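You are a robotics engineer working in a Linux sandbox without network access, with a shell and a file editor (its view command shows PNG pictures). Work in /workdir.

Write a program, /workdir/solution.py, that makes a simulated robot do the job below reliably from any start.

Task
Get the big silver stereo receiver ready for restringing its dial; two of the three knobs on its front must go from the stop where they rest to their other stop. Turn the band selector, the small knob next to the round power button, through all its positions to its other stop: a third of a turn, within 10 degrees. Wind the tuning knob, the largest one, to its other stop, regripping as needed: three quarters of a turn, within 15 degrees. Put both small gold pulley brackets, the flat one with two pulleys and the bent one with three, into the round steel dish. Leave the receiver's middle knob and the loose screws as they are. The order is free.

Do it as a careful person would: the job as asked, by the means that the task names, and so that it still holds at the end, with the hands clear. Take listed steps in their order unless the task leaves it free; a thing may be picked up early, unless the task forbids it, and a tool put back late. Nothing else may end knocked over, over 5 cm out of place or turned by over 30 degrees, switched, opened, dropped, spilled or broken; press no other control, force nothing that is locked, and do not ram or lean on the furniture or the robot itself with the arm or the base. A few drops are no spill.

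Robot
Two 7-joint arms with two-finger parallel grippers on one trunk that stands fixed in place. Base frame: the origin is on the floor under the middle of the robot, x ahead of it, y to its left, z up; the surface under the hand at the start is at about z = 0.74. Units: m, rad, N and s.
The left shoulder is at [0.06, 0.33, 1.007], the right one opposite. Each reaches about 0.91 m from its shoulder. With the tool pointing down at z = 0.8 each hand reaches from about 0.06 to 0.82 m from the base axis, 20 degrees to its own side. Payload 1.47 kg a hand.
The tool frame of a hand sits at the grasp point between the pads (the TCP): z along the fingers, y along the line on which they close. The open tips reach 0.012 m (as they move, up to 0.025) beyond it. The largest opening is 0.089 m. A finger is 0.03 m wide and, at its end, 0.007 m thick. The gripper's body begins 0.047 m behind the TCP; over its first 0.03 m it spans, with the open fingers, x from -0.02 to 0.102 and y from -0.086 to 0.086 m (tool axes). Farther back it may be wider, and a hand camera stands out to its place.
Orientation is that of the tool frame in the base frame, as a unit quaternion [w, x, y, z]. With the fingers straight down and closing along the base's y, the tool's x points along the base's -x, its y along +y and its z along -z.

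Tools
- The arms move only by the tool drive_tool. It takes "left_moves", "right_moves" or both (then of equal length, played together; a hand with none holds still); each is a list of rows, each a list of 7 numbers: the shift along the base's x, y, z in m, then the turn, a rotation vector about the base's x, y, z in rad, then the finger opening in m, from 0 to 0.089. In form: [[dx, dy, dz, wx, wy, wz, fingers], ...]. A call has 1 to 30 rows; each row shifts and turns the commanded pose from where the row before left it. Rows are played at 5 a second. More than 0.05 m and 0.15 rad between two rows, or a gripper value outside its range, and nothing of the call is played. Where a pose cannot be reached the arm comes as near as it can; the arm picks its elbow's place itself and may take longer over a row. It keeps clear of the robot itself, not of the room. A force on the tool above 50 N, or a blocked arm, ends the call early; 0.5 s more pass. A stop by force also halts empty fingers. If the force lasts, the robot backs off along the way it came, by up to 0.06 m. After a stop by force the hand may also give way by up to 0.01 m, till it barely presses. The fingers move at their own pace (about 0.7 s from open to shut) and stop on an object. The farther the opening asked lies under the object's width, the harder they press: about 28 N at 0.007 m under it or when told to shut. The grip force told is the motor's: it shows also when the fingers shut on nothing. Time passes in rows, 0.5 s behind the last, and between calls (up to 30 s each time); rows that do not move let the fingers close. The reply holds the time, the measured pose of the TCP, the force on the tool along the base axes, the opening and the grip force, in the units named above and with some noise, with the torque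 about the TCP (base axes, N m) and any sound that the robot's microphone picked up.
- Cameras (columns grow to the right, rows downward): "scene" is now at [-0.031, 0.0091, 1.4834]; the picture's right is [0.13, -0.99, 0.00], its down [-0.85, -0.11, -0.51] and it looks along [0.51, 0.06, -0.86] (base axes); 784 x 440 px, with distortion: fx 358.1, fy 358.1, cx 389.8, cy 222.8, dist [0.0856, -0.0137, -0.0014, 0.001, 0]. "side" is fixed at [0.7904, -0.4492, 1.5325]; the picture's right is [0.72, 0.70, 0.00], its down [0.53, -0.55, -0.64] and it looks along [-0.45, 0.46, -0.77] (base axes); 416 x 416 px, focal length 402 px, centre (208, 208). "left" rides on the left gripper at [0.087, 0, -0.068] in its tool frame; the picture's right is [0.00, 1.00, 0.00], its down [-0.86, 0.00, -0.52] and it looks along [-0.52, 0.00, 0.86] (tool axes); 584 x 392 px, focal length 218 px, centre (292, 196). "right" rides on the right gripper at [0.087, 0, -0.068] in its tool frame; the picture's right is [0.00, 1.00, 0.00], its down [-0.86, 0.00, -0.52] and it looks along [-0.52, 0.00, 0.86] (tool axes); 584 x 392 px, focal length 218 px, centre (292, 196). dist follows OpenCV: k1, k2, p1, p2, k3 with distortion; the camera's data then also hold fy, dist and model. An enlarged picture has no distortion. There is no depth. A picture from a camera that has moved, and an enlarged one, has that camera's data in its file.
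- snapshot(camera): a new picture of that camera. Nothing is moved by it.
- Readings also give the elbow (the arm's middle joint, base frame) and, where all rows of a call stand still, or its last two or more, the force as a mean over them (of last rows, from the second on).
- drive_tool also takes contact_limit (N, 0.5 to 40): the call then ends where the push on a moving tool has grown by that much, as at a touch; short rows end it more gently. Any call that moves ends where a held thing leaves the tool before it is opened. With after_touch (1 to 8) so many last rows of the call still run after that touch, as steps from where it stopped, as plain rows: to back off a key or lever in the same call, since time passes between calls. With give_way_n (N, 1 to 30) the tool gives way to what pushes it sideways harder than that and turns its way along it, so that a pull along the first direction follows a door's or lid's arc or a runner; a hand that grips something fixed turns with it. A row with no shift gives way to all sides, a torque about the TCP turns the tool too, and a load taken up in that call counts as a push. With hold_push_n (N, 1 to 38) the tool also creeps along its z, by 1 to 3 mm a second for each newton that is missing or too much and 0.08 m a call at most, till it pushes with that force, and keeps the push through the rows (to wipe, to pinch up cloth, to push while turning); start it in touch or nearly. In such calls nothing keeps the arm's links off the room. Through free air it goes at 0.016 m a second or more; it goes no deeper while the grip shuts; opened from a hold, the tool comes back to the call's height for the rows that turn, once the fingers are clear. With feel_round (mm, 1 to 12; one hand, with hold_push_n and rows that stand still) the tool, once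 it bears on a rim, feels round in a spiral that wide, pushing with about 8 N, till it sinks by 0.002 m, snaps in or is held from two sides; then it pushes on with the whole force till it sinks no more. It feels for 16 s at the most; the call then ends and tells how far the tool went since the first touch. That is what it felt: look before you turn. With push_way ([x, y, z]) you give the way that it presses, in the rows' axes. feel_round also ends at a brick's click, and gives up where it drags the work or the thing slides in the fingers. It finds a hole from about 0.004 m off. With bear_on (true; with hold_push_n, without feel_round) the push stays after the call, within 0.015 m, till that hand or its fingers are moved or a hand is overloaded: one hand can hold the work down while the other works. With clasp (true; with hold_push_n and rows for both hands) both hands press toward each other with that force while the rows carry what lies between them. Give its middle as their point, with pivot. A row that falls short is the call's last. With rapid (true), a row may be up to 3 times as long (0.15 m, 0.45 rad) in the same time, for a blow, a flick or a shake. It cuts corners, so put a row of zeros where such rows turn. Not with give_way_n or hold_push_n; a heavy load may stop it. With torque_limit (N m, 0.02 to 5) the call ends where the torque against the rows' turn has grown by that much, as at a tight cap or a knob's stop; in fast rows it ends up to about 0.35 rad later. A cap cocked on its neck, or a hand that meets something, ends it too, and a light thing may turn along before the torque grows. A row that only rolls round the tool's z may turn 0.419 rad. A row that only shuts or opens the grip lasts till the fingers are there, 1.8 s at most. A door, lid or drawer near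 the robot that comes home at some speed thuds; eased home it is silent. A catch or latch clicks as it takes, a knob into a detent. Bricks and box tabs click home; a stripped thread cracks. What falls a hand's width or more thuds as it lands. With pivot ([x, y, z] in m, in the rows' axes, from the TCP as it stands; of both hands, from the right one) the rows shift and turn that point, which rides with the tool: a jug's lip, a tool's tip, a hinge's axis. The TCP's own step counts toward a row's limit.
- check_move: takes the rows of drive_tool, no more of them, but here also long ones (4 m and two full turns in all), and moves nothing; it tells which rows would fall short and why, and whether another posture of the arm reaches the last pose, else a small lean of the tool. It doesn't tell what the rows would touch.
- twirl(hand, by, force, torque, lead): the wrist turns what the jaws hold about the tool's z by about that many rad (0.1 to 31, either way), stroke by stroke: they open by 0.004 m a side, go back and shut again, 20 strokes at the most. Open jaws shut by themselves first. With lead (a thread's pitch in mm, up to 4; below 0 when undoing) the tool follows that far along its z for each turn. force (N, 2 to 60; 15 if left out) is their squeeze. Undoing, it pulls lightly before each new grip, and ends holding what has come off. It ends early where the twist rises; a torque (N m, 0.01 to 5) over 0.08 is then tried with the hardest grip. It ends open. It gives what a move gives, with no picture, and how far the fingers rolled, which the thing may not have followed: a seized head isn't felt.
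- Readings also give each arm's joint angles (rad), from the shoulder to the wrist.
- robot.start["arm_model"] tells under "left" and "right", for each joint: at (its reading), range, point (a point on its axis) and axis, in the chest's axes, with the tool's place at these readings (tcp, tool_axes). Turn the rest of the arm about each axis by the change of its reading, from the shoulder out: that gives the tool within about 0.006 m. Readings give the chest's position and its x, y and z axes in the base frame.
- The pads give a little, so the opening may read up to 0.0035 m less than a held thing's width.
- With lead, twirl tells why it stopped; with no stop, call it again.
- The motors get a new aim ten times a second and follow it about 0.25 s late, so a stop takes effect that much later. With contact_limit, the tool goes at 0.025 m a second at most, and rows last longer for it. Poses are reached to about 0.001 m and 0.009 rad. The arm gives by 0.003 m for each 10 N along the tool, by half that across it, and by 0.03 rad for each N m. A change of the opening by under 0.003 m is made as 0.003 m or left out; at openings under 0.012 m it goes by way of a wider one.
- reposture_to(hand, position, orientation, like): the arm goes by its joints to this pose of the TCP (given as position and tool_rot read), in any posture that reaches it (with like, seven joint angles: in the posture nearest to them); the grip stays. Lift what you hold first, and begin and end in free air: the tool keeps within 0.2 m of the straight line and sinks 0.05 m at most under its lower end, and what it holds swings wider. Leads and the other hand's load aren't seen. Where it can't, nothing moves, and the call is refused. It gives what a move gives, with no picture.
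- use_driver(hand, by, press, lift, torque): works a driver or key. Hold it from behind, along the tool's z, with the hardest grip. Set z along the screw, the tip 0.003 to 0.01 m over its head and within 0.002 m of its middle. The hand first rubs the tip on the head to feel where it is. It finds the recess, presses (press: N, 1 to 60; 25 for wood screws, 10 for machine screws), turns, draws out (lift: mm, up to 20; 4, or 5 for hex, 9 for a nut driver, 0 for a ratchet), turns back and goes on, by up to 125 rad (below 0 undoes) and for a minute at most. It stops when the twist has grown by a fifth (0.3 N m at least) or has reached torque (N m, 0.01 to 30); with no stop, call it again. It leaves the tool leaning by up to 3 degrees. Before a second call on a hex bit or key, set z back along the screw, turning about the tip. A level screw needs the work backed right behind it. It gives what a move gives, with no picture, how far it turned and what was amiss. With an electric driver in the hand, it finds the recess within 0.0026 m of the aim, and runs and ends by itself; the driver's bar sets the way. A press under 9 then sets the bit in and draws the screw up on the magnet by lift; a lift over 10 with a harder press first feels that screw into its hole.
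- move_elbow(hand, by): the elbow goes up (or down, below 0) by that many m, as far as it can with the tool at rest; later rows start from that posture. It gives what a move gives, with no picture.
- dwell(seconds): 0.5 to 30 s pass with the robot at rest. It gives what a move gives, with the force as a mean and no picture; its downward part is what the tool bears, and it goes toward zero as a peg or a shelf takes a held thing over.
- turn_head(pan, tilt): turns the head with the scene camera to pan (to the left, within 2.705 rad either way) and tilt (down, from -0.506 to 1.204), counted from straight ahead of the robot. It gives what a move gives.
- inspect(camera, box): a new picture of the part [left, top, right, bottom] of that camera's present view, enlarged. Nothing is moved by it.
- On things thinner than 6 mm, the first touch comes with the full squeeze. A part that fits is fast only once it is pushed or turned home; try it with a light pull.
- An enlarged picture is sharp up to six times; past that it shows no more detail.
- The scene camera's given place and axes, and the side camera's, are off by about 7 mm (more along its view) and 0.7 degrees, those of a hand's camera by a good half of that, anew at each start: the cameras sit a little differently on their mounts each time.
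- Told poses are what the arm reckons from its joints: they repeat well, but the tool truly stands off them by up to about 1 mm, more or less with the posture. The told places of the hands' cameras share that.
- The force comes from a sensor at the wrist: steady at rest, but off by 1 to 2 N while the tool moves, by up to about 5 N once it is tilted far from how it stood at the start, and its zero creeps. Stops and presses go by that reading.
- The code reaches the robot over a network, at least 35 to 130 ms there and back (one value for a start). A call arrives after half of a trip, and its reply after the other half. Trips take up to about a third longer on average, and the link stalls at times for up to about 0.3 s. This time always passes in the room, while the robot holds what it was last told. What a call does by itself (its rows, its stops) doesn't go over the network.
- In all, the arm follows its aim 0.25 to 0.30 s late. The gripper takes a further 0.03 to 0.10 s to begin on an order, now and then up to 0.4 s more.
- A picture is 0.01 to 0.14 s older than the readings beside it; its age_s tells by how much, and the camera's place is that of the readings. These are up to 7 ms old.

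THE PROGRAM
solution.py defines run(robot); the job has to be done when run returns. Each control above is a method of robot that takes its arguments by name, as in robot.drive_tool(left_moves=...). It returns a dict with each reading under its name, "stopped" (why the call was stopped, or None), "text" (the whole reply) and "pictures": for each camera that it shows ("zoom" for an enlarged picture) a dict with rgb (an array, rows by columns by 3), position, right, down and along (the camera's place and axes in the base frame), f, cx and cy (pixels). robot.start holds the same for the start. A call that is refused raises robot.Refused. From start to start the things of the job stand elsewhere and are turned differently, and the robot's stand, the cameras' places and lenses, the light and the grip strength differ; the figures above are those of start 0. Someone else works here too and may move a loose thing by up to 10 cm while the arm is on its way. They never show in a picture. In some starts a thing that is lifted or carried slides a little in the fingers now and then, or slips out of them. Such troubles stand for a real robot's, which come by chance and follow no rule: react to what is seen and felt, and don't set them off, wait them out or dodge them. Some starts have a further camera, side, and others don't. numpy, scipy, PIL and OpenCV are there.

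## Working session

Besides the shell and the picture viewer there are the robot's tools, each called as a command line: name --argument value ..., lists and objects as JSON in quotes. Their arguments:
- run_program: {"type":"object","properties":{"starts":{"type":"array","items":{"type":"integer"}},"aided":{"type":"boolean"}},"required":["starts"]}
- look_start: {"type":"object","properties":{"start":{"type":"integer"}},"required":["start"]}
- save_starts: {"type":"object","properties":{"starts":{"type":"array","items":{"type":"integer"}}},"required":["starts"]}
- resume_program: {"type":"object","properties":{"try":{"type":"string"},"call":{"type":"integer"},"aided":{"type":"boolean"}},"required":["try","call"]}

Start 0 reads:
t: 0.0
left_position: [0.4002, 0.233, 1.0725]
left_tool_rot: [0.0, -0.001, 1.0, -0.001]
left_contact_force: [0.0, 0.0, 0.0]
left_ft_torque: [0.0, 0.0, 0.0]
left_opening: 0.0888
left_finger_force: 0.1
left_joint angles: [0.63, -0.445, -0.278, 2.149, -0.117, 1.422, -2.745]
left_elbow: [0.0029, 0.3889, 1.2928]
right_position: [0.3732, -0.1178, 1.0921]
right_tool_rot: [0.0, 0.0, 1.0, 0.0]
right_contact_force: [0.0, 0.0, 0.0]
right_ft_torque: [0.0, 0.0, 0.0]
right_opening: 0.0888
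right_finger_force: 0.0
right_joint angles: [1.052, -0.363, -0.368, 2.018, -0.129, 1.466, -2.423]
right_elbow: [0.0469, -0.3898, 1.2981]
chest position: [0.0, 0.0, 1.0069]
chest axes: [[1.0, -0.0002, 0.0], [0.0002, 1.0, 0.0], [0.0, 0.0, 1.0]]
head pan, tilt: [0.127, 1.035]
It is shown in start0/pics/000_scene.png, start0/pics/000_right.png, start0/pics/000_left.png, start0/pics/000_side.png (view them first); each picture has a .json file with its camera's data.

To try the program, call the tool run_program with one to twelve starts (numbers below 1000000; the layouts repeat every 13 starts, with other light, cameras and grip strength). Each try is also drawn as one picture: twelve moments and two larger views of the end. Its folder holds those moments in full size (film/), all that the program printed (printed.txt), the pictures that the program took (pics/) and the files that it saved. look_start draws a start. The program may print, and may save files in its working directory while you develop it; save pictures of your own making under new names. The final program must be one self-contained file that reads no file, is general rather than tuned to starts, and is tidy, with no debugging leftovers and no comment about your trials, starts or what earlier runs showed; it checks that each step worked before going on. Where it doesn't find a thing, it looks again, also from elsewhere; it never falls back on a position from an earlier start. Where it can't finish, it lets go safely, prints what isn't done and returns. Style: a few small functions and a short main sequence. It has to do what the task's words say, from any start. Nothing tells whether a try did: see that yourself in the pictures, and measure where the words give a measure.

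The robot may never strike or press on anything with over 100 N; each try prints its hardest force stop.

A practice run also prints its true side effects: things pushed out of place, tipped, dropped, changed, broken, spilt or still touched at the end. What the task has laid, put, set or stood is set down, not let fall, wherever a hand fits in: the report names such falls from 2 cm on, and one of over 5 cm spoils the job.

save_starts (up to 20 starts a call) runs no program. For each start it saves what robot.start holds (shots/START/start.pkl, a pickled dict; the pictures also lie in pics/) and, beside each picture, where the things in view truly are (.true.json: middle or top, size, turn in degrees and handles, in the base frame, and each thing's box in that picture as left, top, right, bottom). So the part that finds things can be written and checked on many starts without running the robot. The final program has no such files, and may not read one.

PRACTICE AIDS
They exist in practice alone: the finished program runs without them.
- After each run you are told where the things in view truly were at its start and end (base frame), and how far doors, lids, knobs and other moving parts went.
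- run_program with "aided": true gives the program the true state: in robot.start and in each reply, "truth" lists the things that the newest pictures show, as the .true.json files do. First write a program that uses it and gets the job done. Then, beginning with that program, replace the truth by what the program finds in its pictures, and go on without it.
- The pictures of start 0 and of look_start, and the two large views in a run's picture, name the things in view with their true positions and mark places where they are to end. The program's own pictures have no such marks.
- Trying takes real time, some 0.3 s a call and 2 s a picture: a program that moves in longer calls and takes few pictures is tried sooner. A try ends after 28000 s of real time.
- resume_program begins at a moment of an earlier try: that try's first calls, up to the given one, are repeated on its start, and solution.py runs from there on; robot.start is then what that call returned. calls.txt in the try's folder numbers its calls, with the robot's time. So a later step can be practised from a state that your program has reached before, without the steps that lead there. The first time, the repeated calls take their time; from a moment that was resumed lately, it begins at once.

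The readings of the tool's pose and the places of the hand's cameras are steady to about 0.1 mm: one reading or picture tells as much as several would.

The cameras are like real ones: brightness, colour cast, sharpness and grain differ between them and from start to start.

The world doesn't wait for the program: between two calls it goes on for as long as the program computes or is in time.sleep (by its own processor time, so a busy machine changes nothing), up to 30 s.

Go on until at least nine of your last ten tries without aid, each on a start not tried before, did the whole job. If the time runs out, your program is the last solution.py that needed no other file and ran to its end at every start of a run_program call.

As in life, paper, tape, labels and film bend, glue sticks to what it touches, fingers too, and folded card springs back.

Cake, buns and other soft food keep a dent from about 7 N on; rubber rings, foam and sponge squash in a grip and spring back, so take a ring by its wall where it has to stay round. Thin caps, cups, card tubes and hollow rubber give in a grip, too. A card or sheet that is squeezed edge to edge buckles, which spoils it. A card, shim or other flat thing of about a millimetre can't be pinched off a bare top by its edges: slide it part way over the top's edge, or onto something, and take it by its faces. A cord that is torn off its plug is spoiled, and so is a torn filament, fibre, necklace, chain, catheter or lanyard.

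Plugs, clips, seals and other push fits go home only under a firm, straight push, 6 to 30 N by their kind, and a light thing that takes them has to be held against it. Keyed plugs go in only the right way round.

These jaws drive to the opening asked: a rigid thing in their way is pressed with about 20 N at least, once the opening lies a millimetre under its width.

```bash
cd /workdir; ls -laR . | head -50; cat start0/pics/*.json
```

```text
.:
total 16
drwxr-xr-x  4 agent agent 4096 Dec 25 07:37 .
drwxr-xr-x 22 root  root  4096 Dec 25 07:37 ..
drwxr-xr-x  2 agent agent 4096 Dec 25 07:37 pics
drwxr-xr-x  3 agent agent 4096 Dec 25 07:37 start0

./pics:
total 8
drwxr-xr-x 2 agent agent 4096 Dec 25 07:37 .
drwxr-xr-x 4 agent agent 4096 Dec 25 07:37 ..

./start0:
total 12
drwxr-xr-x 3 agent agent 4096 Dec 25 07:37 .
drwxr-xr-x 4 agent agent 4096 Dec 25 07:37 ..
drwxr-xr-x 2 agent agent 4096 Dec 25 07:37 pics

./start0/pics:
total 1476
drwxr-xr-x 2 agent agent   4096 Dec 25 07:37 .
drwxr-xr-x 3 agent agent   4096 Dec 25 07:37 ..
-rw-r--r-- 1 agent agent    196 Jan  1  1970 000_left.json
-rw-r--r-- 1 agent agent 358908 Jan  1  1970 000_left.png
-rw-r--r-- 1 agent agent    190 Jan  1  1970 000_right.json
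-rw-r--r-- 1 agent agent 382621 Jan  1  1970 000_right.png
-rw-r--r-- 1 agent agent    275 Jan  1  1970 000_scene.json
-rw-r--r-- 1 agent agent 486609 Jan  1  1970 000_scene.png
-rw-r--r-- 1 agent agent    198 Jan  1  1970 000_side.json
-rw-r--r-- 1 agent agent 250493 Jan  1  1970 000_side.png
{"position": [0.3137, 0.2335, 1.1398], "right": [-0.0017, 1.0, -0.0029], "down": [0.8559, 0.003, 0.5171], "along": [0.5171, -0.0015, -0.8559], "f": 218.2, "cx": 292.0, "cy": 196.0, "age_s": 0.107}{"position": [0.288, -0.1174, 1.1594], "right": [-0.0007, 1.0, -0.0004], "down": [0.856, 0.0008, 0.517], "along": [0.517, -0.0, -0.856], "f": 218.2, "cx": 292.0, "cy": 196.0, "age_s": 0.117}{"position": [-0.031, 0.0091, 1.4834], "right": [0.127, -0.9919, 0.0], "down": [-0.8528, -0.1092, -0.5107], "along": [0.5065, 0.0649, -0.8598], "f": 358.1, "cx": 389.8, "cy": 222.8, "fy": 358.1, "dist": [0.0856, -0.0137, -0.0014, 0.001, 0], "model": "radial", "age_s": 0.123}{"position": [0.7904, -0.4492, 1.5325], "right": [0.7183, 0.6957, 0.0], "down": [0.5333, -0.5506, -0.6422], "along": [-0.4468, 0.4613, -0.7666], "f": 402.2, "cx": 208.0, "cy": 208.0, "age_s": 0.116}
```

View /workdir/start0/pics/000_scene.png

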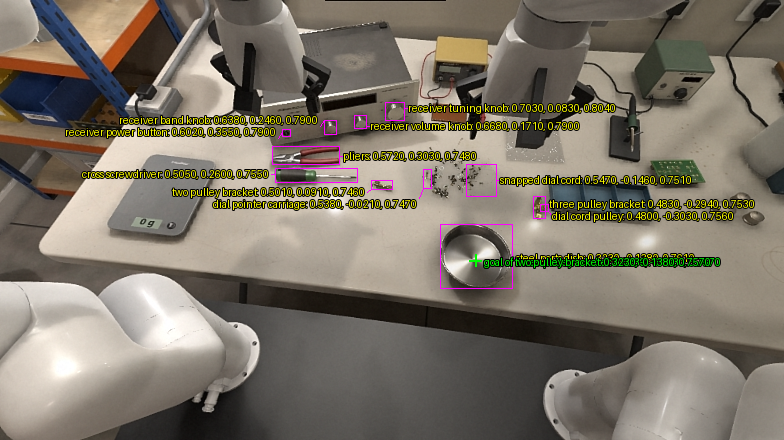

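View /workdir/start0/pics/000_right.png

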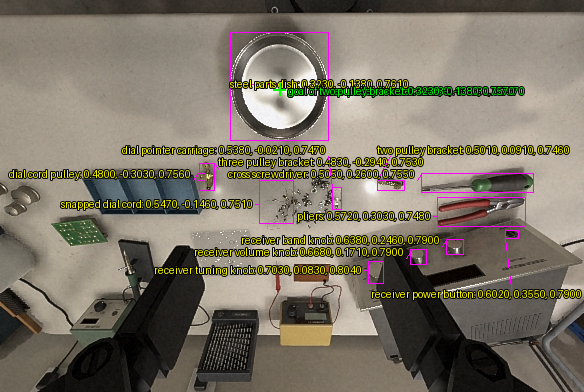

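View /workdir/start0/pics/000_left.png

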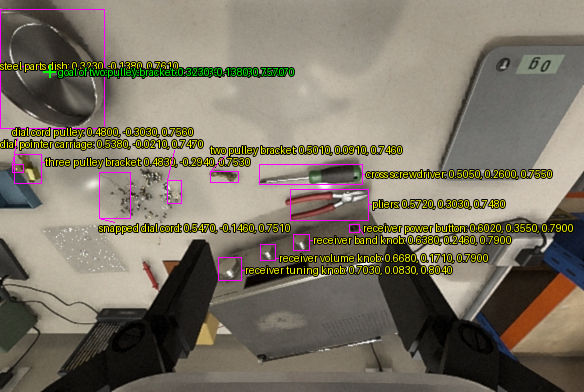

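View /workdir/start0/pics/000_side.png

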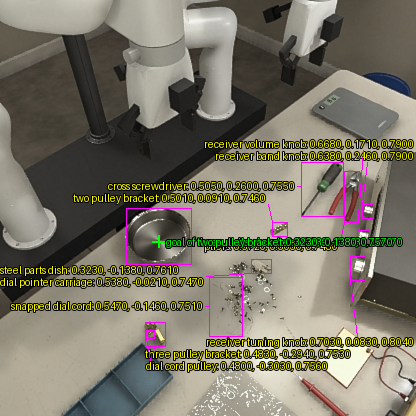

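save_starts --starts '[0,1,2,3,4,5,6,7,8,9,10,11,12,13,14,15,16,17,18,19]'

```text
shots/0: start.pkl, pics/000_scene.true.json, pics/000_right.true.json, pics/000_left.true.json, pics/000_side.true.json
shots/1: start.pkl, pics/000_scene.true.json, pics/000_right.true.json, pics/000_left.true.json, pics/000_side.true.json
shots/2: start.pkl, pics/000_scene.true.json, pics/000_right.true.json, pics/000_left.true.json, pics/000_side.true.json
shots/3: start.pkl, pics/000_scene.true.json, pics/000_right.true.json, pics/000_left.true.json, pics/000_side.true.json
shots/4: start.pkl, pics/000_scene.true.json, pics/000_right.true.json, pics/000_left.true.json, pics/000_side.true.json
shots/5: start.pkl, pics/000_scene.true.json, pics/000_right.true.json, pics/000_left.true.json, pics/000_side.true.json
shots/6: start.pkl, pics/000_scene.true.json, pics/000_right.true.json, pics/000_left.true.json, pics/000_side.true.json
shots/7: start.pkl, pics/000_scene.true.json, pics/000_right.true.json, pics/000_left.true.json, pics/000_side.true.json
shots/8: start.pkl, pics/000_scene.true.json, pics/000_right.true.json, pics/000_left.true.json, pics/000_side.true.json
shots/9: start.pkl, pics/000_scene.true.json, pics/000_right.true.json, pics/000_left.true.json, pics/000_side.true.json
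shots/10: start.pkl, pics/000_scene.true.json, pics/000_right.true.json, pics/000_left.true.json, pics/000_side.true.json
shots/11: start.pkl, pics/000_scene.true.json, pics/000_right.true.json, pics/000_left.true.json, pics/000_side.true.json
shots/12: start.pkl, pics/000_scene.true.json, pics/000_right.true.json, pics/000_left.true.json, pics/000_side.true.json
shots/13: start.pkl, pics/000_scene.true.json, pics/000_right.true.json, pics/000_left.true.json, pics/000_side.true.json
shots/14: start.pkl, pics/000_scene.true.json, pics/000_right.true.json, pics/000_left.true.json, pics/000_side.true.json
shots/15: start.pkl, pics/000_scene.true.json, pics/000_right.true.json, pics/000_left.true.json, pics/000_side.true.json
shots/16: start.pkl, pics/000_scene.true.json, pics/000_right.true.json, pics/000_left.true.json, pics/000_side.true.json
shots/17: start.pkl, pics/000_scene.true.json, pics/000_right.true.json, pics/000_left.true.json, pics/000_side.true.json
shots/18: start.pkl, pics/000_scene.true.json, pics/000_right.true.json, pics/000_left.true.json, pics/000_side.true.json
shots/19: start.pkl, pics/000_scene.true.json, pics/000_right.true.json, pics/000_left.true.json, pics/000_side.true.json
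```

```bash
cd /workdir; ls shots/0 shots/0/pics; cat shots/0/pics/000_scene.true.json; echo; python3 -c "
import pickle
s=pickle.load(open('shots/0/start.pkl','rb'))
for k,v in s.items():
    if k=='pictures':
        for c,p in v.items(): print(c,{a:(b if a!='rgb' else b.shape) for a,b in p.items()})
    else: print(k,repr(v))
"; nproc; free -g; python3 -V; pip list 2>/dev/null
```

```text
shots/0:
pics
start.pkl

shots/0/pics:
000_left.json
000_left.png
000_left.true.json
000_right.json
000_right.png
000_right.true.json
000_scene.json
000_scene.png
000_scene.true.json
000_side.json
000_side.png
000_side.true.json
{"time_s": 0.0, "things": [{"name": "receiver band knob", "centre": [0.638, 0.246, 0.79], "handles": [[0.636, 0.245, 0.79]], "moves": "turns", "axis": [0.93, 0.37, 0.0], "pivot": [0.646, 0.249, 0.79], "now": 0.0, "shut_open": [0.0, 120.0], "box": [324, 120, 336, 134]}, {"name": "receiver tuning knob", "centre": [0.703, 0.083, 0.804], "handles": [[0.701, 0.083, 0.804]], "moves": "turns", "axis": [0.93, 0.37, 0.0], "pivot": [0.711, 0.087, 0.804], "now": 0.0, "shut_open": [0.0, 270.0], "box": [385, 102, 404, 120]}, {"name": "three pulley bracket", "centre": [0.483, -0.294, 0.753], "size": [0.056, 0.027, 0.027], "yaw": 1.0, "tilt": 0, "foot_top_z": [0.74, 0.767], "box": [533, 196, 545, 218]}, {"name": "steel parts dish", "centre": [0.323, -0.138, 0.761], "size": [0.15, 0.146, 0.042], "yaw": -7.0, "tilt": 0, "foot_top_z": [0.74, 0.782], "box": [440, 224, 512, 288]}, {"name": "two pulley bracket", "centre": [0.501, 0.091, 0.746], "size": [0.034, 0.056, 0.014], "yaw": -163.0, "tilt": 1, "foot_top_z": [0.739, 0.754], "box": [371, 180, 392, 189]}, {"name": "cross screwdriver", "centre": [0.505, 0.26, 0.755], "size": [0.204, 0.034, 0.031], "yaw": -82.0, "tilt": 0, "foot_top_z":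 [0.74, 0.771], "handles": [[0.497, 0.316, 0.755]], "box": [275, 168, 357, 182]}, {"name": "receiver power button", "centre": [0.602, 0.355, 0.79], "handles": [[0.6, 0.355, 0.79]], "moves": "slides", "axis": [0.93, 0.37, 0.0], "now": -0.0, "shut_open": [0.0, 0.002], "box": [282, 129, 290, 136]}, {"name": "pliers", "centre": [0.572, 0.303, 0.748], "size": [0.173, 0.04, 0.016], "yaw": 105.0, "tilt": 1, "foot_top_z": [0.738, 0.757], "handles": [[0.575, 0.262, 0.747]], "box": [272, 146, 339, 164]}, {"name": "snapped dial cord", "centre": [0.547, -0.146, 0.751], "corners": [[0.61, -0.175, 0.743], [0.514, -0.118, 0.763], [0.484, -0.134, 0.768], [0.575, -0.193, 0.745]], "top_z": 0.768, "box": [466, 164, 496, 196]}, {"name": "receiver volume knob", "centre": [0.668, 0.171, 0.79], "handles": [[0.666, 0.171, 0.79]], "moves": "turns", "axis": [0.93, 0.37, 0.0], "pivot": [0.676, 0.175, 0.79], "now": 0.0, "shut_open": [0.0, 270.0], "box": [354, 115, 366, 128]}, {"name": "dial pointer carriage", "centre": [0.538, -0.021, 0.747], "size": [0.017, 0.048, 0.013], "yaw": -86.0, "tilt": 1, "foot_top_z": [0.74, 0.753], "box": [423, 169, 431, 188]}, {"name": "dial cord pulley", "centre": [0.48, -0.303, 0.756], "moves": "turns", "axis": [0.0, -0.01, 1.0], "pivot": [0.48, -0.303, 0.754], "now": -0.0, "shut_open": [0.0, 360.0], "box": [540, 204, 548, 211]}]}
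stopped None
text 't: 0.0\nleft_position: [0.4002, 0.233, 1.0725]\nleft_tool_rot: [0.0, -0.001, 1.0, -0.001]\nleft_contact_force: [0.0, 0.0, 0.0]\nleft_ft_torque: [0.0, 0.0, 0.0]\nleft_opening: 0.0888\nleft_finger_force: 0.1\nleft_joint angles: [0.63, -0.445, -0.278, 2.149, -0.117, 1.422, -2.745]\nleft_elbow: [0.0029, 0.3889, 1.2928]\nright_position: [0.3732, -0.1178, 1.0921]\nright_tool_rot: [0.0, 0.0, 1.0, 0.0]\nright_contact_force: [0.0, 0.0, 0.0]\nright_ft_torque: [0.0, 0.0, 0.0]\nright_opening: 0.0888\nright_finger_force: 0.0\nright_joint angles: [1.052, -0.363, -0.368, 2.018, -0.129, 1.466, -2.423]\nright_elbow: [0.0469, -0.3898, 1.2981]\nchest position: [0.0, 0.0, 1.0069]\nchest axes: [[1.0, -0.0002, 0.0], [0.0002, 1.0, 0.0], [0.0, 0.0, 1.0]]\nhead pan, tilt: [0.127, 1.035]'
t 0.0
left_position [0.4002, 0.233, 1.0725]
left_tool_rot [0.0, -0.001, 1.0, -0.001]
left_contact_force [0.0, 0.0, 0.0]
left_ft_torque [0.0, 0.0, 0.0]
left_opening 0.0888
left_finger_force 0.1
left_joint angles [0.63, -0.445, -0.278, 2.149, -0.117, 1.422, -2.745]
left_elbow [0.0029, 0.3889, 1.2928]
right_position [0.3732, -0.1178, 1.0921]
right_tool_rot [0.0, 0.0, 1.0, 0.0]
right_contact_force [0.0, 0.0, 0.0]
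right_ft_torque [0.0, 0.0, 0.0]
right_opening 0.0888
right_finger_force 0.0
right_joint angles [1.052, -0.363, -0.368, 2.018, -0.129, 1.466, -2.423]
right_elbow [0.0469, -0.3898, 1.2981]
chest position [0.0, 0.0, 1.0069]
chest axes [[1.0, -0.0002, 0.0], [0.0002, 1.0, 0.0], [0.0, 0.0, 1.0]]
head pan, tilt [0.127, 1.035]
scene {'position': array([-0.031 ,  0.0091,  1.4834]), 'right': array([ 0.127 , -0.9919,  0.    ]), 'down': array([-0.8528, -0.1092, -0.5107]), 'along': array([ 0.5065,  0.0649, -0.8598]), 'f': 358.1, 'cx': 389.8, 'cy': 222.8, 'fy': 358.1, 'dist': array([ 0.0856, -0.0137, -0.0014,  0.001 ,  0.    ]), 'model': 'radial', 'age_s': 0.123, 'rgb': (440, 784, 3)}
right {'position': array([ 0.288 , -0.1174,  1.1594]), 'right': array([-7.e-04,  1.e+00, -4.e-04]), 'down': array([8.56e-01, 8.00e-04, 5.17e-01]), 'along': array([ 0.517, -0.   , -0.856]), 'f': 218.2, 'cx': 292.0, 'cy': 196.0, 'age_s': 0.117, 'rgb': (392, 584, 3)}
left {'position': array([0.3137, 0.2335, 1.1398]), 'right': array([-0.0017,  1.    , -0.0029]), 'down': array([0.8559, 0.003 , 0.5171]), 'along': array([ 0.5171, -0.0015, -0.8559]), 'f': 218.2, 'cx': 292.0, 'cy': 196.0, 'age_s': 0.107, 'rgb': (392, 584, 3)}
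side {'position': array([ 0.7904, -0.4492,  1.5325]), 'right': array([0.7183, 0.6957, 0.    ]), 'down': array([ 0.5333, -0.5506, -0.6422]), 'along': array([-0.4468,  0.4613, -0.7666]), 'f': 402.2, 'cx': 208.0, 'cy': 208.0, 'age_s': 0.116, 'rgb': (416, 416, 3)}
arm_model {'left': {'at': [0.62937, -0.44506, -0.27733, 2.14902, -0.11764, 1.42314, -2.74505], 'range': [[-3.05433, 3.05433], [-2.02458, 2.05949], [-3.05433, 3.05433], [-0.05236, 3.15905], [-3.05433, 3.05433], [-1.65806, 3.10669], [-3.05433, 3.05433]], 'point': [[0.06, 0.33, 0.0], [0.06, 0.33, 0.0], [-0.042, 0.4043, 0.2644], [0.0033, 0.3891, 0.2862], [0.3299, 0.2627, 0.3121], [0.3299, 0.2627, 0.3121], [0.4001, 0.2333, 0.2152]], 'axis': [[0.0, 0.0, -1.0], [0.5887, 0.8084, 0.0], [0.3481, -0.2535, -0.9026], [0.3664, 0.923, -0.1179], [-0.9128, 0.3811, 0.1466], [0.385, 0.9229, -0.0018], [0.0001, 0.0019, 1.0]], 'slides': [False, False, False, False, False, False, False], 'tcp': [0.4, 0.233, 0.0654], 'tool_axes': [[-1.0, -0.0012, 0.0001], [-0.0012, 1.0, -0.0019], [-0.0001, -0.0019, -1.0]]}, 'right': {'at': [1.05261, -0.36355, -0.36844, 2.01708, -0.12863, 1.46643, -2.42199], 'range': [[-3.05433, 3.05433], [-2.02458, 2.05949], [-3.05433, 3.05433], [-0.05236, 3.15905], [-3.05433, 3.05433], [-1.65806, 3.10669], [-3.05433, 3.05433]], 'point': [[0.06, -0.33, 0.0], [0.06, -0.33, 0.0], [0.0084, -0.4205, 0.2738], [0.0475, -0.3901, 0.2913], [0.3162, -0.1678, 0.332], [0.3162, -0.1678, 0.332], [0.3733, -0.1176, 0.235]], 'axis': [[0.0, 0.0, 1.0], [-0.8687, 0.4953, 0.0], [-0.1761, -0.3089, 0.9346], [-0.6437, 0.7545, 0.1281], [0.7478, 0.6557, -0.1041], [-0.6592, 0.752, 0.0005], [-0.0003, 0.0004, -1.0]], 'slides': [False, False, False, False, False, False, False], 'tcp': [0.3733, -0.1176, 0.0852], 'tool_axes': [[-1.0, -0.0002, 0.0003], [-0.0002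, 1.0, 0.0004], [-0.0003, 0.0004, -1.0]]}}
2
               total        used        free      shared  buff/cache   available
Mem:               3           0           3           0           0           3
Swap:              0           0           0
Python 3.13.15
```

```bash
cd /workdir; python3 -c "
import numpy,scipy,cv2,PIL;print(numpy.__version__,scipy.__version__,cv2.__version__,PIL.__version__)
try:
    import matplotlib; print('mpl')
except Exception as e: print(e)
"
cat > summ.py <<'E'
import json,glob,pickle,numpy as np,sys
for s in range(20):
    T={}
    for f in glob.glob(f'shots/{s}/pics/*.true.json'):
        for t in json.load(open(f))['things']: T[t['name']]=t
    st=pickle.load(open(f'shots/{s}/start.pkl','rb'))
    print('==',s,list(st['pictures']),st['left_position'],st['right_position'],st['head pan, tilt'],st['chest position'])
    for n in sorted(T):
        t=T[n]
        if s>=13 and 'band' not in n and 'dish' not in n: continue
        print('  ',n,t['centre'],{k:t[k] for k in t if k in('yaw','axis','now','shut_open','size')} if n not in ('dial cord pulley',) else '')
E
python3 summ.py
```

```text
2.3.5 1.16.1 4.12.0 12.3.0
No module named 'matplotlib'
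== 0 ['scene', 'right', 'left', 'side'] [0.4002, 0.233, 1.0725] [0.3732, -0.1178, 1.0921] [0.127, 1.035] [0.0, 0.0, 1.0069]
   cross screwdriver [0.505, 0.26, 0.755] {'size': [0.204, 0.034, 0.031], 'yaw': -82.0}
   dial cord pulley [0.48, -0.303, 0.756] 
   dial pointer carriage [0.538, -0.021, 0.747] {'size': [0.017, 0.048, 0.013], 'yaw': -86.0}
   pliers [0.572, 0.303, 0.748] {'size': [0.173, 0.04, 0.016], 'yaw': 105.0}
   receiver band knob [0.638, 0.246, 0.79] {'axis': [0.93, 0.37, 0.0], 'now': 0.0, 'shut_open': [0.0, 120.0]}
   receiver power button [0.602, 0.355, 0.79] {'axis': [0.93, 0.37, 0.0], 'now': -0.0, 'shut_open': [0.0, 0.002]}
   receiver tuning knob [0.703, 0.083, 0.804] {'axis': [0.93, 0.37, 0.0], 'now': 0.0, 'shut_open': [0.0, 270.0]}
   receiver volume knob [0.668, 0.171, 0.79] {'axis': [0.93, 0.37, 0.0], 'now': 0.0, 'shut_open': [0.0, 270.0]}
   snapped dial cord [0.547, -0.146, 0.751] {}
   steel parts dish [0.323, -0.138, 0.761] {'size': [0.15, 0.146, 0.042], 'yaw': -7.0}
   three pulley bracket [0.483, -0.294, 0.753] {'size': [0.056, 0.027, 0.027], 'yaw': 1.0}
   two pulley bracket [0.501, 0.091, 0.746] {'size': [0.034, 0.056, 0.014], 'yaw': -163.0}
== 1 ['scene', 'right', 'left', 'side'] [0.4403, 0.1422, 1.0251] [0.4342, -0.1601, 1.0304] [-0.178, 1.105] [-0.0001, -0.0002, 1.007]
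   bagged pot washer [0.672, -0.322, 0.741] {'size': [0.014, 0.014, 0.001], 'yaw': -90.0}
   cross screwdriver [0.505, 0.21, 0.755] {'size': [0.204, 0.034, 0.031], 'yaw': -82.0}
   dial cord pulley [0.593, -0.326, 0.756] 
   dial pointer carriage [0.538, -0.071, 0.747] {'size': [0.017, 0.048, 0.013], 'yaw': -86.0}
   pliers [0.572, 0.253, 0.748] {'size': [0.173, 0.04, 0.016], 'yaw': 105.0}
   receiver band knob [0.638, 0.196, 0.79] {'axis': [0.93, 0.37, 0.0], 'now': 0.0, 'shut_open': [0.0, 120.0]}
   receiver power button [0.602, 0.305, 0.79] {'axis': [0.93, 0.37, 0.0], 'now': -0.0, 'shut_open': [0.0, 0.002]}
   receiver tuning knob [0.703, 0.033, 0.804] {'axis': [0.93, 0.37, 0.0], 'now': 0.0, 'shut_open': [0.0, 270.0]}
   receiver volume knob [0.668, 0.121, 0.79] {'axis': [0.93, 0.37, 0.0], 'now': 0.0, 'shut_open': [0.0, 270.0]}
   snapped dial cord [0.547, -0.196, 0.751] {}
   steel parts dish [0.292, -0.005, 0.761] {'size': [0.15, 0.146, 0.042], 'yaw': 94.0}
   stereo receiver [0.781, 0.21, 0.812] {'size': [0.4, 0.262, 0.144], 'yaw': -68.0}
   three pulley bracket [0.586, -0.321, 0.753] {'size': [0.056, 0.027, 0.027], 'yaw': 76.0}
   two pulley bracket [0.509, -0.004, 0.746] {'size': [0.034, 0.056, 0.014], 'yaw': 103.0}
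== 2 ['scene', 'right', 'left', 'side'] [0.401, 0.2314, 1.0956] [0.4366, -0.1508, 1.0366] [0.251, 0.808] [0.0001, 0.0001, 1.0071]
   cross screwdriver [0.505, 0.31, 0.755] {'size': [0.204, 0.034, 0.031], 'yaw': -82.0}
   dial cord pulley [0.673, -0.07, 0.749] 
   dial pointer carriage [0.538, 0.029, 0.747] {'size': [0.017, 0.048, 0.013], 'yaw': -86.0}
   pliers [0.572, 0.353, 0.748] {'size': [0.173, 0.04, 0.016], 'yaw': 105.0}
   receiver band knob [0.638, 0.296, 0.79] {'axis': [0.93, 0.37, 0.0], 'now': 0.0, 'shut_open': [0.0, 120.0]}
   receiver power button [0.602, 0.405, 0.79] {'axis': [0.93, 0.37, 0.0], 'now': -0.0, 'shut_open': [0.0, 0.002]}
   receiver tuning knob [0.703, 0.133, 0.804] {'axis': [0.93, 0.37, 0.0], 'now': 0.0, 'shut_open': [0.0, 270.0]}
   receiver volume knob [0.668, 0.221, 0.79] {'axis': [0.93, 0.37, 0.0], 'now': 0.0, 'shut_open': [0.0, 270.0]}
   snapped dial cord [0.547, -0.096, 0.751] {}
   sorting tray [0.528, -0.385, 0.75] {'size': [0.22, 0.09, 0.02], 'yaw': -90.0}
   steel parts dish [0.364, 0.122, 0.761] {'size': [0.15, 0.146, 0.042], 'yaw': -70.0}
   three pulley bracket [0.565, -0.208, 0.753] {'size': [0.056, 0.027, 0.027], 'yaw': 1.0}
   two pulley bracket [0.664, -0.09, 0.746] {'size': [0.034, 0.056, 0.014], 'yaw': 0.0}
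   zip bag [0.714, -0.242, 0.742] {}
== 3 ['scene', 'right', 'left', 'side'] [0.4061, 0.222, 1.0392] [0.4453, -0.1251, 1.029] [0.08, 1.038] [-0.0001, -0.0002, 1.0071]
   cross screwdriver [0.505, 0.21, 0.755] {'size': [0.204, 0.034, 0.031], 'yaw': -82.0}
   dial cord pulley [0.671, -0.207, 0.756] 
   dial pointer carriage [0.538, -0.071, 0.747] {'size': [0.017, 0.048, 0.013], 'yaw': -86.0}
   parts scale tare button [0.314, 0.495, 0.759] {'axis': [0.0, 0.0, -1.0], 'now': -0.0, 'shut_open': [0.0, 0.002]}
   pliers [0.572, 0.253, 0.748] {'size': [0.173, 0.04, 0.016], 'yaw': 105.0}
   receiver band knob [0.638, 0.196, 0.79] {'axis': [0.93, 0.37, 0.0], 'now': 0.0, 'shut_open': [0.0, 120.0]}
   receiver power button [0.602, 0.305, 0.79] {'axis': [0.93, 0.37, 0.0], 'now': -0.0, 'shut_open': [0.0, 0.002]}
   receiver tuning knob [0.703, 0.033, 0.804] {'axis': [0.93, 0.37, 0.0], 'now': 0.0, 'shut_open': [0.0, 270.0]}
   receiver volume knob [0.668, 0.121, 0.79] {'axis': [0.93, 0.37, 0.0], 'now': 0.0, 'shut_open': [0.0, 270.0]}
   snapped dial cord [0.6, -0.198, 0.748] {}
   steel parts dish [0.297, 0.096, 0.761] {'size': [0.15, 0.146, 0.042], 'yaw': -57.0}
   three pulley bracket [0.666, -0.2, 0.753] {'size': [0.056, 0.027, 0.027], 'yaw': 57.0}
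   two pulley bracket [0.529, 0.055, 0.746] {'size': [0.034, 0.056, 0.014], 'yaw': 39.0}
== 4 ['scene', 'right', 'left', 'side'] [0.4005, 0.2318, 1.098] [0.5232, -0.099, 1.0005] [0.436, 1.002] [-0.0001, -0.0, 1.007]
   12.8 mm crowned washer [0.561, -0.002, 0.74] {'size': [0.013, 0.012, 0.001], 'yaw': -73.0}
   copper contact plate [0.785, -0.015, 0.747] {'size': [0.1, 0.07, 0.014], 'yaw': -90.0}
   cross screwdriver [0.505, 0.31, 0.755] {'size': [0.204, 0.034, 0.031], 'yaw': -82.0}
   dial cord pulley [0.478, 0.089, 0.749] 
   dial pointer carriage [0.538, 0.029, 0.747] {'size': [0.017, 0.048, 0.013], 'yaw': -86.0}
   receiver band knob [0.638, 0.296, 0.79] {'axis': [0.93, 0.37, 0.0], 'now': 0.0, 'shut_open': [0.0, 120.0]}
   receiver tuning knob [0.703, 0.133, 0.804] {'axis': [0.93, 0.37, 0.0], 'now': 0.0, 'shut_open': [0.0, 270.0]}
   snapped dial cord [0.6, -0.098, 0.748] {}
   steel parts dish [0.341, 0.275, 0.761] {'size': [0.15, 0.146, 0.042], 'yaw': -163.0}
   three pulley bracket [0.601, -0.221, 0.753] {'size': [0.056, 0.027, 0.027], 'yaw': -79.0}
   two pulley bracket [0.501, 0.091, 0.746] {'size': [0.034, 0.056, 0.014], 'yaw': 120.0}
   zip bag [0.714, -0.242, 0.742] {}
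== 5 ['scene', 'right', 'left', 'side'] [0.4576, 0.2321, 0.9986] [0.407, -0.2201, 1.0782] [-0.435, 0.965] [0.0001, -0.0001, 1.0068]
   cross screwdriver [0.505, 0.21, 0.755] {'size': [0.204, 0.034, 0.031], 'yaw': -82.0}
   dial cord pulley [0.57, -0.299, 0.756] 
   dial cord spring [0.564, -0.177, 0.742] {'size': [0.024, 0.004, 0.004], 'yaw': -19.0}
   pliers [0.572, 0.253, 0.748] {'size': [0.173, 0.04, 0.016], 'yaw': 105.0}
   receiver band knob [0.638, 0.196, 0.79] {'axis': [0.93, 0.37, 0.0], 'now': 0.0, 'shut_open': [0.0, 120.0]}
   receiver power button [0.602, 0.305, 0.79] {'axis': [0.93, 0.37, 0.0], 'now': -0.0, 'shut_open': [0.0, 0.002]}
   receiver tuning knob [0.703, 0.033, 0.804] {'axis': [0.93, 0.37, 0.0], 'now': 0.0, 'shut_open': [0.0, 270.0]}
   receiver volume knob [0.668, 0.121, 0.79] {'axis': [0.93, 0.37, 0.0], 'now': 0.0, 'shut_open': [0.0, 270.0]}
   snapped dial cord [0.6, -0.198, 0.748] {}
   steel parts dish [0.346, -0.102, 0.761] {'size': [0.15, 0.146, 0.042], 'yaw': -109.0}
   stereo receiver [0.781, 0.21, 0.812] {'size': [0.4, 0.262, 0.144], 'yaw': -68.0}
   three pulley bracket [0.576, -0.305, 0.753] {'size': [0.056, 0.027, 0.027], 'yaw': -115.0}
   two pulley bracket [0.493, -0.008, 0.746] {'size': [0.034, 0.056, 0.014], 'yaw': -87.0}
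== 6 ['scene', 'right', 'left', 'side'] [0.4497, 0.2605, 1.0044] [0.3692, -0.13, 1.0724] [-0.084, 1.016] [0.0002, 0.0001, 1.0072]
   cross screwdriver [0.555, 0.26, 0.755] {'size': [0.204, 0.034, 0.031], 'yaw': -82.0}
   dial cord pulley [0.562, -0.214, 0.744] 
   dial pointer carriage [0.588, -0.021, 0.747] {'size': [0.017, 0.048, 0.013], 'yaw': -86.0}
   parts scale tare button [0.364, 0.545, 0.759] {'axis': [0.0, 0.0, -1.0], 'now': -0.0, 'shut_open': [0.0, 0.002]}
   pliers [0.622, 0.303, 0.748] {'size': [0.173, 0.04, 0.016], 'yaw': 105.0}
   receiver band knob [0.688, 0.246, 0.79] {'axis': [0.93, 0.37, 0.0], 'now': 0.0, 'shut_open': [0.0, 120.0]}
   receiver power button [0.652, 0.355, 0.79] {'axis': [0.93, 0.37, 0.0], 'now': -0.0, 'shut_open': [0.0, 0.002]}
   receiver tuning knob [0.753, 0.083, 0.804] {'axis': [0.93, 0.37, 0.0], 'now': 0.0, 'shut_open': [0.0, 270.0]}
   receiver volume knob [0.718, 0.171, 0.79] {'axis': [0.93, 0.37, 0.0], 'now': 0.0, 'shut_open': [0.0, 270.0]}
   snapped dial cord [0.597, -0.146, 0.751] {}
   steel parts dish [0.352, 0.246, 0.761] {'size': [0.15, 0.146, 0.042], 'yaw': 64.0}
   three pulley bracket [0.541, -0.218, 0.753] {'size': [0.056, 0.027, 0.027], 'yaw': -166.0}
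   two pulley bracket [0.571, 0.037, 0.746] {'size': [0.034, 0.056, 0.014], 'yaw': -136.0}
== 7 ['scene', 'right', 'left', 'side'] [0.3528, 0.6032, 1.005] [0.4285, -0.1745, 1.0357] [-0.042, 1.073] [-0.0001, 0.0001, 1.0068]
   dial cord pulley [0.623, -0.313, 0.756] 
   dial pointer carriage [0.588, -0.071, 0.747] {'size': [0.017, 0.048, 0.013], 'yaw': -86.0}
   parts scale [0.45, 0.55, 0.749] {'size': [0.17, 0.22, 0.018], 'yaw': -90.0}
   parts scale tare button [0.364, 0.495, 0.759] {'axis': [0.0, 0.0, -1.0], 'now': -0.0, 'shut_open': [0.0, 0.002]}
   receiver band knob [0.688, 0.196, 0.79] {'axis': [0.93, 0.37, 0.0], 'now': 0.0, 'shut_open': [0.0, 120.0]}
   receiver tuning knob [0.753, 0.033, 0.804] {'axis': [0.93, 0.37, 0.0], 'now': 0.0, 'shut_open': [0.0, 270.0]}
   snapped dial cord [0.597, -0.196, 0.751] {}
   steel parts dish [0.341, -0.055, 0.761] {'size': [0.15, 0.146, 0.042], 'yaw': -60.0}
   stereo receiver cord [0.72, 0.576, 0.753] {}
   stereo receiver plug [0.73, 0.7, 0.788] {'size': [0.036, 0.04, 0.043], 'yaw': -90.0}
   three pulley bracket [0.614, -0.315, 0.753] {'size': [0.056, 0.027, 0.027], 'yaw': 121.0}
   two pulley bracket [0.584, 0.048, 0.746] {'size': [0.034, 0.056, 0.014], 'yaw': -162.0}
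== 8 ['scene', 'right', 'left', 'side'] [0.4637, 0.2375, 1.056] [0.4395, -0.1449, 1.0462] [-0.281, 1.035] [-0.0001, 0.0002, 1.0071]
   cross screwdriver [0.505, 0.26, 0.755] {'size': [0.204, 0.034, 0.031], 'yaw': -82.0}
   dial cord pulley [0.648, -0.166, 0.756] 
   dial pointer carriage [0.538, -0.021, 0.747] {'size': [0.017, 0.048, 0.013], 'yaw': -86.0}
   pliers [0.572, 0.303, 0.748] {'size': [0.173, 0.04, 0.016], 'yaw': 105.0}
   receiver band knob [0.638, 0.246, 0.79] {'axis': [0.93, 0.37, 0.0], 'now': 0.0, 'shut_open': [0.0, 120.0]}
   receiver power button [0.602, 0.355, 0.79] {'axis': [0.93, 0.37, 0.0], 'now': -0.0, 'shut_open': [0.0, 0.002]}
   receiver tuning knob [0.703, 0.083, 0.804] {'axis': [0.93, 0.37, 0.0], 'now': 0.0, 'shut_open': [0.0, 270.0]}
   receiver volume knob [0.668, 0.171, 0.79] {'axis': [0.93, 0.37, 0.0], 'now': 0.0, 'shut_open': [0.0, 270.0]}
   snapped dial cord [0.6, -0.148, 0.748] {}
   steel parts dish [0.337, 0.046, 0.761] {'size': [0.15, 0.146, 0.042], 'yaw': 52.0}
   stereo receiver [0.781, 0.26, 0.812] {'size': [0.4, 0.262, 0.144], 'yaw': -68.0}
   three pulley bracket [0.656, -0.163, 0.753] {'size': [0.056, 0.027, 0.027], 'yaw': -52.0}
   two pulley bracket [0.476, 0.09, 0.746] {'size': [0.034, 0.056, 0.014], 'yaw': 0.0}
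== 9 ['scene', 'right', 'left', 'side'] [0.338, 0.6177, 1.0433] [0.4431, -0.1332, 1.0512] [-0.002, 1.089] [-0.0001, -0.0, 1.0069]
   dial cord pulley [0.527, 0.037, 0.749] 
   dial pointer carriage [0.538, -0.021, 0.747] {'size': [0.017, 0.048, 0.013], 'yaw': -86.0}
   parts scale [0.4, 0.6, 0.749] {'size': [0.17, 0.22, 0.018], 'yaw': -90.0}
   parts scale tare button [0.314, 0.545, 0.759] {'axis': [0.0, 0.0, -1.0], 'now': -0.0, 'shut_open': [0.0, 0.002]}
   receiver band knob [0.638, 0.246, 0.79] {'axis': [0.93, 0.37, 0.0], 'now': 0.0, 'shut_open': [0.0, 120.0]}
   receiver tuning knob [0.703, 0.083, 0.804] {'axis': [0.93, 0.37, 0.0], 'now': 0.0, 'shut_open': [0.0, 270.0]}
   snapped dial cord [0.547, -0.146, 0.751] {}
   sorting tray [0.528, -0.435, 0.75] {'size': [0.22, 0.09, 0.02], 'yaw': -90.0}
   steel parts dish [0.353, -0.103, 0.761] {'size': [0.15, 0.146, 0.042], 'yaw': -137.0}
   stereo receiver cord [0.67, 0.626, 0.753] {}
   stereo receiver plug [0.68, 0.75, 0.788] {'size': [0.036, 0.04, 0.043], 'yaw': -90.0}
   three pulley bracket [0.495, -0.262, 0.753] {'size': [0.056, 0.027, 0.027], 'yaw': -178.0}
   two pulley bracket [0.504, 0.035, 0.746] {'size': [0.034, 0.056, 0.014], 'yaw': -61.0}
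   zip bag [0.714, -0.292, 0.742] {}
== 10 ['scene', 'right', 'left', 'side'] [0.4019, 0.2286, 1.0422] [0.4288, -0.1741, 1.0481] [0.232, 0.834] [-0.0, -0.0002, 1.0068]
   cross screwdriver [0.505, 0.26, 0.755] {'size': [0.204, 0.034, 0.031], 'yaw': -82.0}
   dial cord pulley [0.494, 0.02, 0.749] 
   dial pointer carriage [0.538, -0.021, 0.747] {'size': [0.017, 0.048, 0.013], 'yaw': -86.0}
   pliers [0.572, 0.303, 0.748] {'size': [0.173, 0.04, 0.016], 'yaw': 105.0}
   receiver band knob [0.638, 0.246, 0.79] {'axis': [0.93, 0.37, 0.0], 'now': 0.0, 'shut_open': [0.0, 120.0]}
   receiver power button [0.602, 0.355, 0.79] {'axis': [0.93, 0.37, 0.0], 'now': -0.0, 'shut_open': [0.0, 0.002]}
   receiver tuning knob [0.703, 0.083, 0.804] {'axis': [0.93, 0.37, 0.0], 'now': 0.0, 'shut_open': [0.0, 270.0]}
   receiver volume knob [0.668, 0.171, 0.79] {'axis': [0.93, 0.37, 0.0], 'now': 0.0, 'shut_open': [0.0, 270.0]}
   snapped dial cord [0.547, -0.146, 0.751] {}
   sorting tray [0.528, -0.435, 0.75] {'size': [0.22, 0.09, 0.02], 'yaw': -90.0}
   steel parts dish [0.351, 0.05, 0.761] {'size': [0.15, 0.146, 0.042], 'yaw': 19.0}
   three pulley bracket [0.541, -0.209, 0.753] {'size': [0.056, 0.027, 0.027], 'yaw': -92.0}
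   two pulley bracket [0.492, 0.042, 0.746] {'size': [0.034, 0.056, 0.014], 'yaw': -149.0}
== 11 ['scene', 'right', 'left', 'side'] [0.4268, 0.1797, 1.0597] [0.4469, -0.1204, 1.0585] [0.098, 1.065] [-0.0, 0.0001, 1.0069]
   cross screwdriver [0.505, 0.26, 0.755] {'size': [0.204, 0.034, 0.031], 'yaw': -82.0}
   dial cord pulley [0.534, -0.265, 0.744] 
   dial cord spring [0.564, -0.127, 0.742] {'size': [0.024, 0.004, 0.004], 'yaw': -19.0}
   dial pointer carriage [0.538, -0.021, 0.747] {'size': [0.017, 0.048, 0.013], 'yaw': -86.0}
   receiver band knob [0.638, 0.246, 0.79] {'axis': [0.93, 0.37, 0.0], 'now': 0.0, 'shut_open': [0.0, 120.0]}
   receiver tuning knob [0.703, 0.083, 0.804] {'axis': [0.93, 0.37, 0.0], 'now': 0.0, 'shut_open': [0.0, 270.0]}
   receiver volume knob [0.668, 0.171, 0.79] {'axis': [0.93, 0.37, 0.0], 'now': 0.0, 'shut_open': [0.0, 270.0]}
   snapped dial cord [0.6, -0.148, 0.748] {}
   steel parts dish [0.358, 0.003, 0.761] {'size': [0.15, 0.146, 0.042], 'yaw': -162.0}
   three pulley bracket [0.527, -0.244, 0.753] {'size': [0.056, 0.027, 0.027], 'yaw': 112.0}
   two pulley bracket [0.497, 0.035, 0.746] {'size': [0.034, 0.056, 0.014], 'yaw': 37.0}
== 12 ['scene', 'right', 'left', 'side'] [0.412, 0.2111, 1.0945] [0.435, -0.1583, 1.0706] [0.187, 0.946] [-0.0, 0.0001, 1.007]
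   cross screwdriver [0.505, 0.26, 0.755] {'size': [0.204, 0.034, 0.031], 'yaw': -82.0}
   dial cord pulley [0.495, 0.089, 0.749] 
   dial pointer carriage [0.538, -0.021, 0.747] {'size': [0.017, 0.048, 0.013], 'yaw': -86.0}
   pliers [0.572, 0.303, 0.748] {'size': [0.173, 0.04, 0.016], 'yaw': 105.0}
   receiver band knob [0.638, 0.246, 0.79] {'axis': [0.93, 0.37, 0.0], 'now': 0.0, 'shut_open': [0.0, 120.0]}
   receiver power button [0.602, 0.355, 0.79] {'axis': [0.93, 0.37, 0.0], 'now': -0.0, 'shut_open': [0.0, 0.002]}
   receiver tuning knob [0.703, 0.083, 0.804] {'axis': [0.93, 0.37, 0.0], 'now': 0.0, 'shut_open': [0.0, 270.0]}
   receiver volume knob [0.668, 0.171, 0.79] {'axis': [0.93, 0.37, 0.0], 'now': 0.0, 'shut_open': [0.0, 270.0]}
   snapped dial cord [0.547, -0.146, 0.751] {}
   sorting tray [0.528, -0.435, 0.75] {'size': [0.22, 0.09, 0.02], 'yaw': -90.0}
   steel parts dish [0.336, -0.048, 0.761] {'size': [0.15, 0.146, 0.042], 'yaw': 34.0}
   three pulley bracket [0.533, -0.268, 0.753] {'size': [0.056, 0.027, 0.027], 'yaw': -11.0}
   two pulley bracket [0.502, 0.101, 0.746] {'size': [0.034, 0.056, 0.014], 'yaw': 22.0}
== 13 ['scene', 'right', 'left', 'side'] [0.4174, 0.2, 1.0864] [0.4436, -0.1317, 1.0311] [-0.098, 0.925] [0.0001, 0.0, 1.0069]
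   receiver band knob [0.638, 0.246, 0.79] {'axis': [0.93, 0.37, 0.0], 'now': 0.0, 'shut_open': [0.0, 120.0]}
   steel parts dish [0.323, -0.138, 0.761] {'size': [0.15, 0.146, 0.042], 'yaw': -7.0}
== 14 ['scene', 'right', 'left', 'side'] [0.409, 0.2166, 1.0426] [0.4381, -0.1479, 1.0334] [0.084, 0.983] [0.0001, 0.0001, 1.007]
   receiver band knob [0.638, 0.196, 0.79] {'axis': [0.93, 0.37, 0.0], 'now': 0.0, 'shut_open': [0.0, 120.0]}
   steel parts dish [0.292, -0.005, 0.761] {'size': [0.15, 0.146, 0.042], 'yaw': 94.0}
== 15 ['scene', 'right', 'left', 'side'] [0.3123, 0.641, 1.0267] [0.3717, -0.1243, 1.0916] [-0.218, 0.981] [-0.0001, 0.0, 1.0072]
   receiver band knob [0.638, 0.296, 0.79] {'axis': [0.93, 0.37, 0.0], 'now': 0.0, 'shut_open': [0.0, 120.0]}
   steel parts dish [0.364, 0.122, 0.761] {'size': [0.15, 0.146, 0.042], 'yaw': -70.0}
== 16 ['scene', 'right', 'left', 'side'] [0.3922, 0.2457, 1.0945] [0.375, -0.1134, 1.083] [0.365, 1.082] [-0.0, 0.0001, 1.0071]
   receiver band knob [0.638, 0.196, 0.79] {'axis': [0.93, 0.37, 0.0], 'now': 0.0, 'shut_open': [0.0, 120.0]}
   steel parts dish [0.297, 0.096, 0.761] {'size': [0.15, 0.146, 0.042], 'yaw': -57.0}
== 17 ['scene', 'right', 'left', 'side'] [0.4384, 0.3647, 1.0667] [0.4597, -0.0525, 1.0408] [0.145, 1.059] [0.0, -0.0001, 1.007]
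   receiver band knob [0.638, 0.296, 0.79] {'axis': [0.93, 0.37, 0.0], 'now': 0.0, 'shut_open': [0.0, 120.0]}
   steel parts dish [0.341, 0.275, 0.761] {'size': [0.15, 0.146, 0.042], 'yaw': -163.0}
== 18 ['scene', 'right', 'left', 'side'] [0.4399, 0.1437, 1.0513] [0.592, -0.3085, 1.0064] [0.002, 1.028] [-0.0001, 0.0, 1.0068]
   receiver band knob [0.638, 0.196, 0.79] {'axis': [0.93, 0.37, 0.0], 'now': 0.0, 'shut_open': [0.0, 120.0]}
   steel parts dish [0.346, -0.102, 0.761] {'size': [0.15, 0.146, 0.042], 'yaw': -109.0}
== 19 ['scene', 'right', 'left', 'side'] [0.4033, 0.2268, 1.0914] [0.4555, -0.083, 1.0379] [-0.049, 0.883] [0.0, 0.0, 1.007]
   receiver band knob [0.688, 0.246, 0.79] {'axis': [0.93, 0.37, 0.0], 'now': 0.0, 'shut_open': [0.0, 120.0]}
   steel parts dish [0.352, 0.246, 0.761] {'size': [0.15, 0.146, 0.042], 'yaw': 64.0}
```

```bash
cd /workdir; cat > mont.py <<'E'
import sys,cv2,numpy as np
def mont(files,out,cols,scale=1.0):
    ims=[cv2.imread(f) if isinstance(f,str) else f for f in files]
    ims=[cv2.resize(i,None,fx=scale,fy=scale,interpolation=cv2.INTER_AREA if scale<1 else cv2.INTER_CUBIC) for i in ims]
    h=max(i.shape[0] for i in ims);w=max(i.shape[1] for i in ims)
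    rows=(len(ims)+cols-1)//cols
    M=np.zeros((rows*h,cols*w,3),np.uint8)
    for k,i in enumerate(ims):
        M[k//cols*h:k//cols*h+i.shape[0],k%cols*w:k%cols*w+i.shape[1]]=i
    cv2.imwrite(out,M)
if __name__=='__main__':
    mont(sys.argv[4:],sys.argv[1],int(sys.argv[2]),float(sys.argv[3]))
E
mkdir -p v; python3 mont.py v/a.png 2 1 shots/{0,1,2,3,4,5}/pics/000_scene.png; python3 mont.py v/b.png 2 1 shots/{6,7,8,9,10,11,12,13}/pics/000_scene.png
```

```text
(no output)
```

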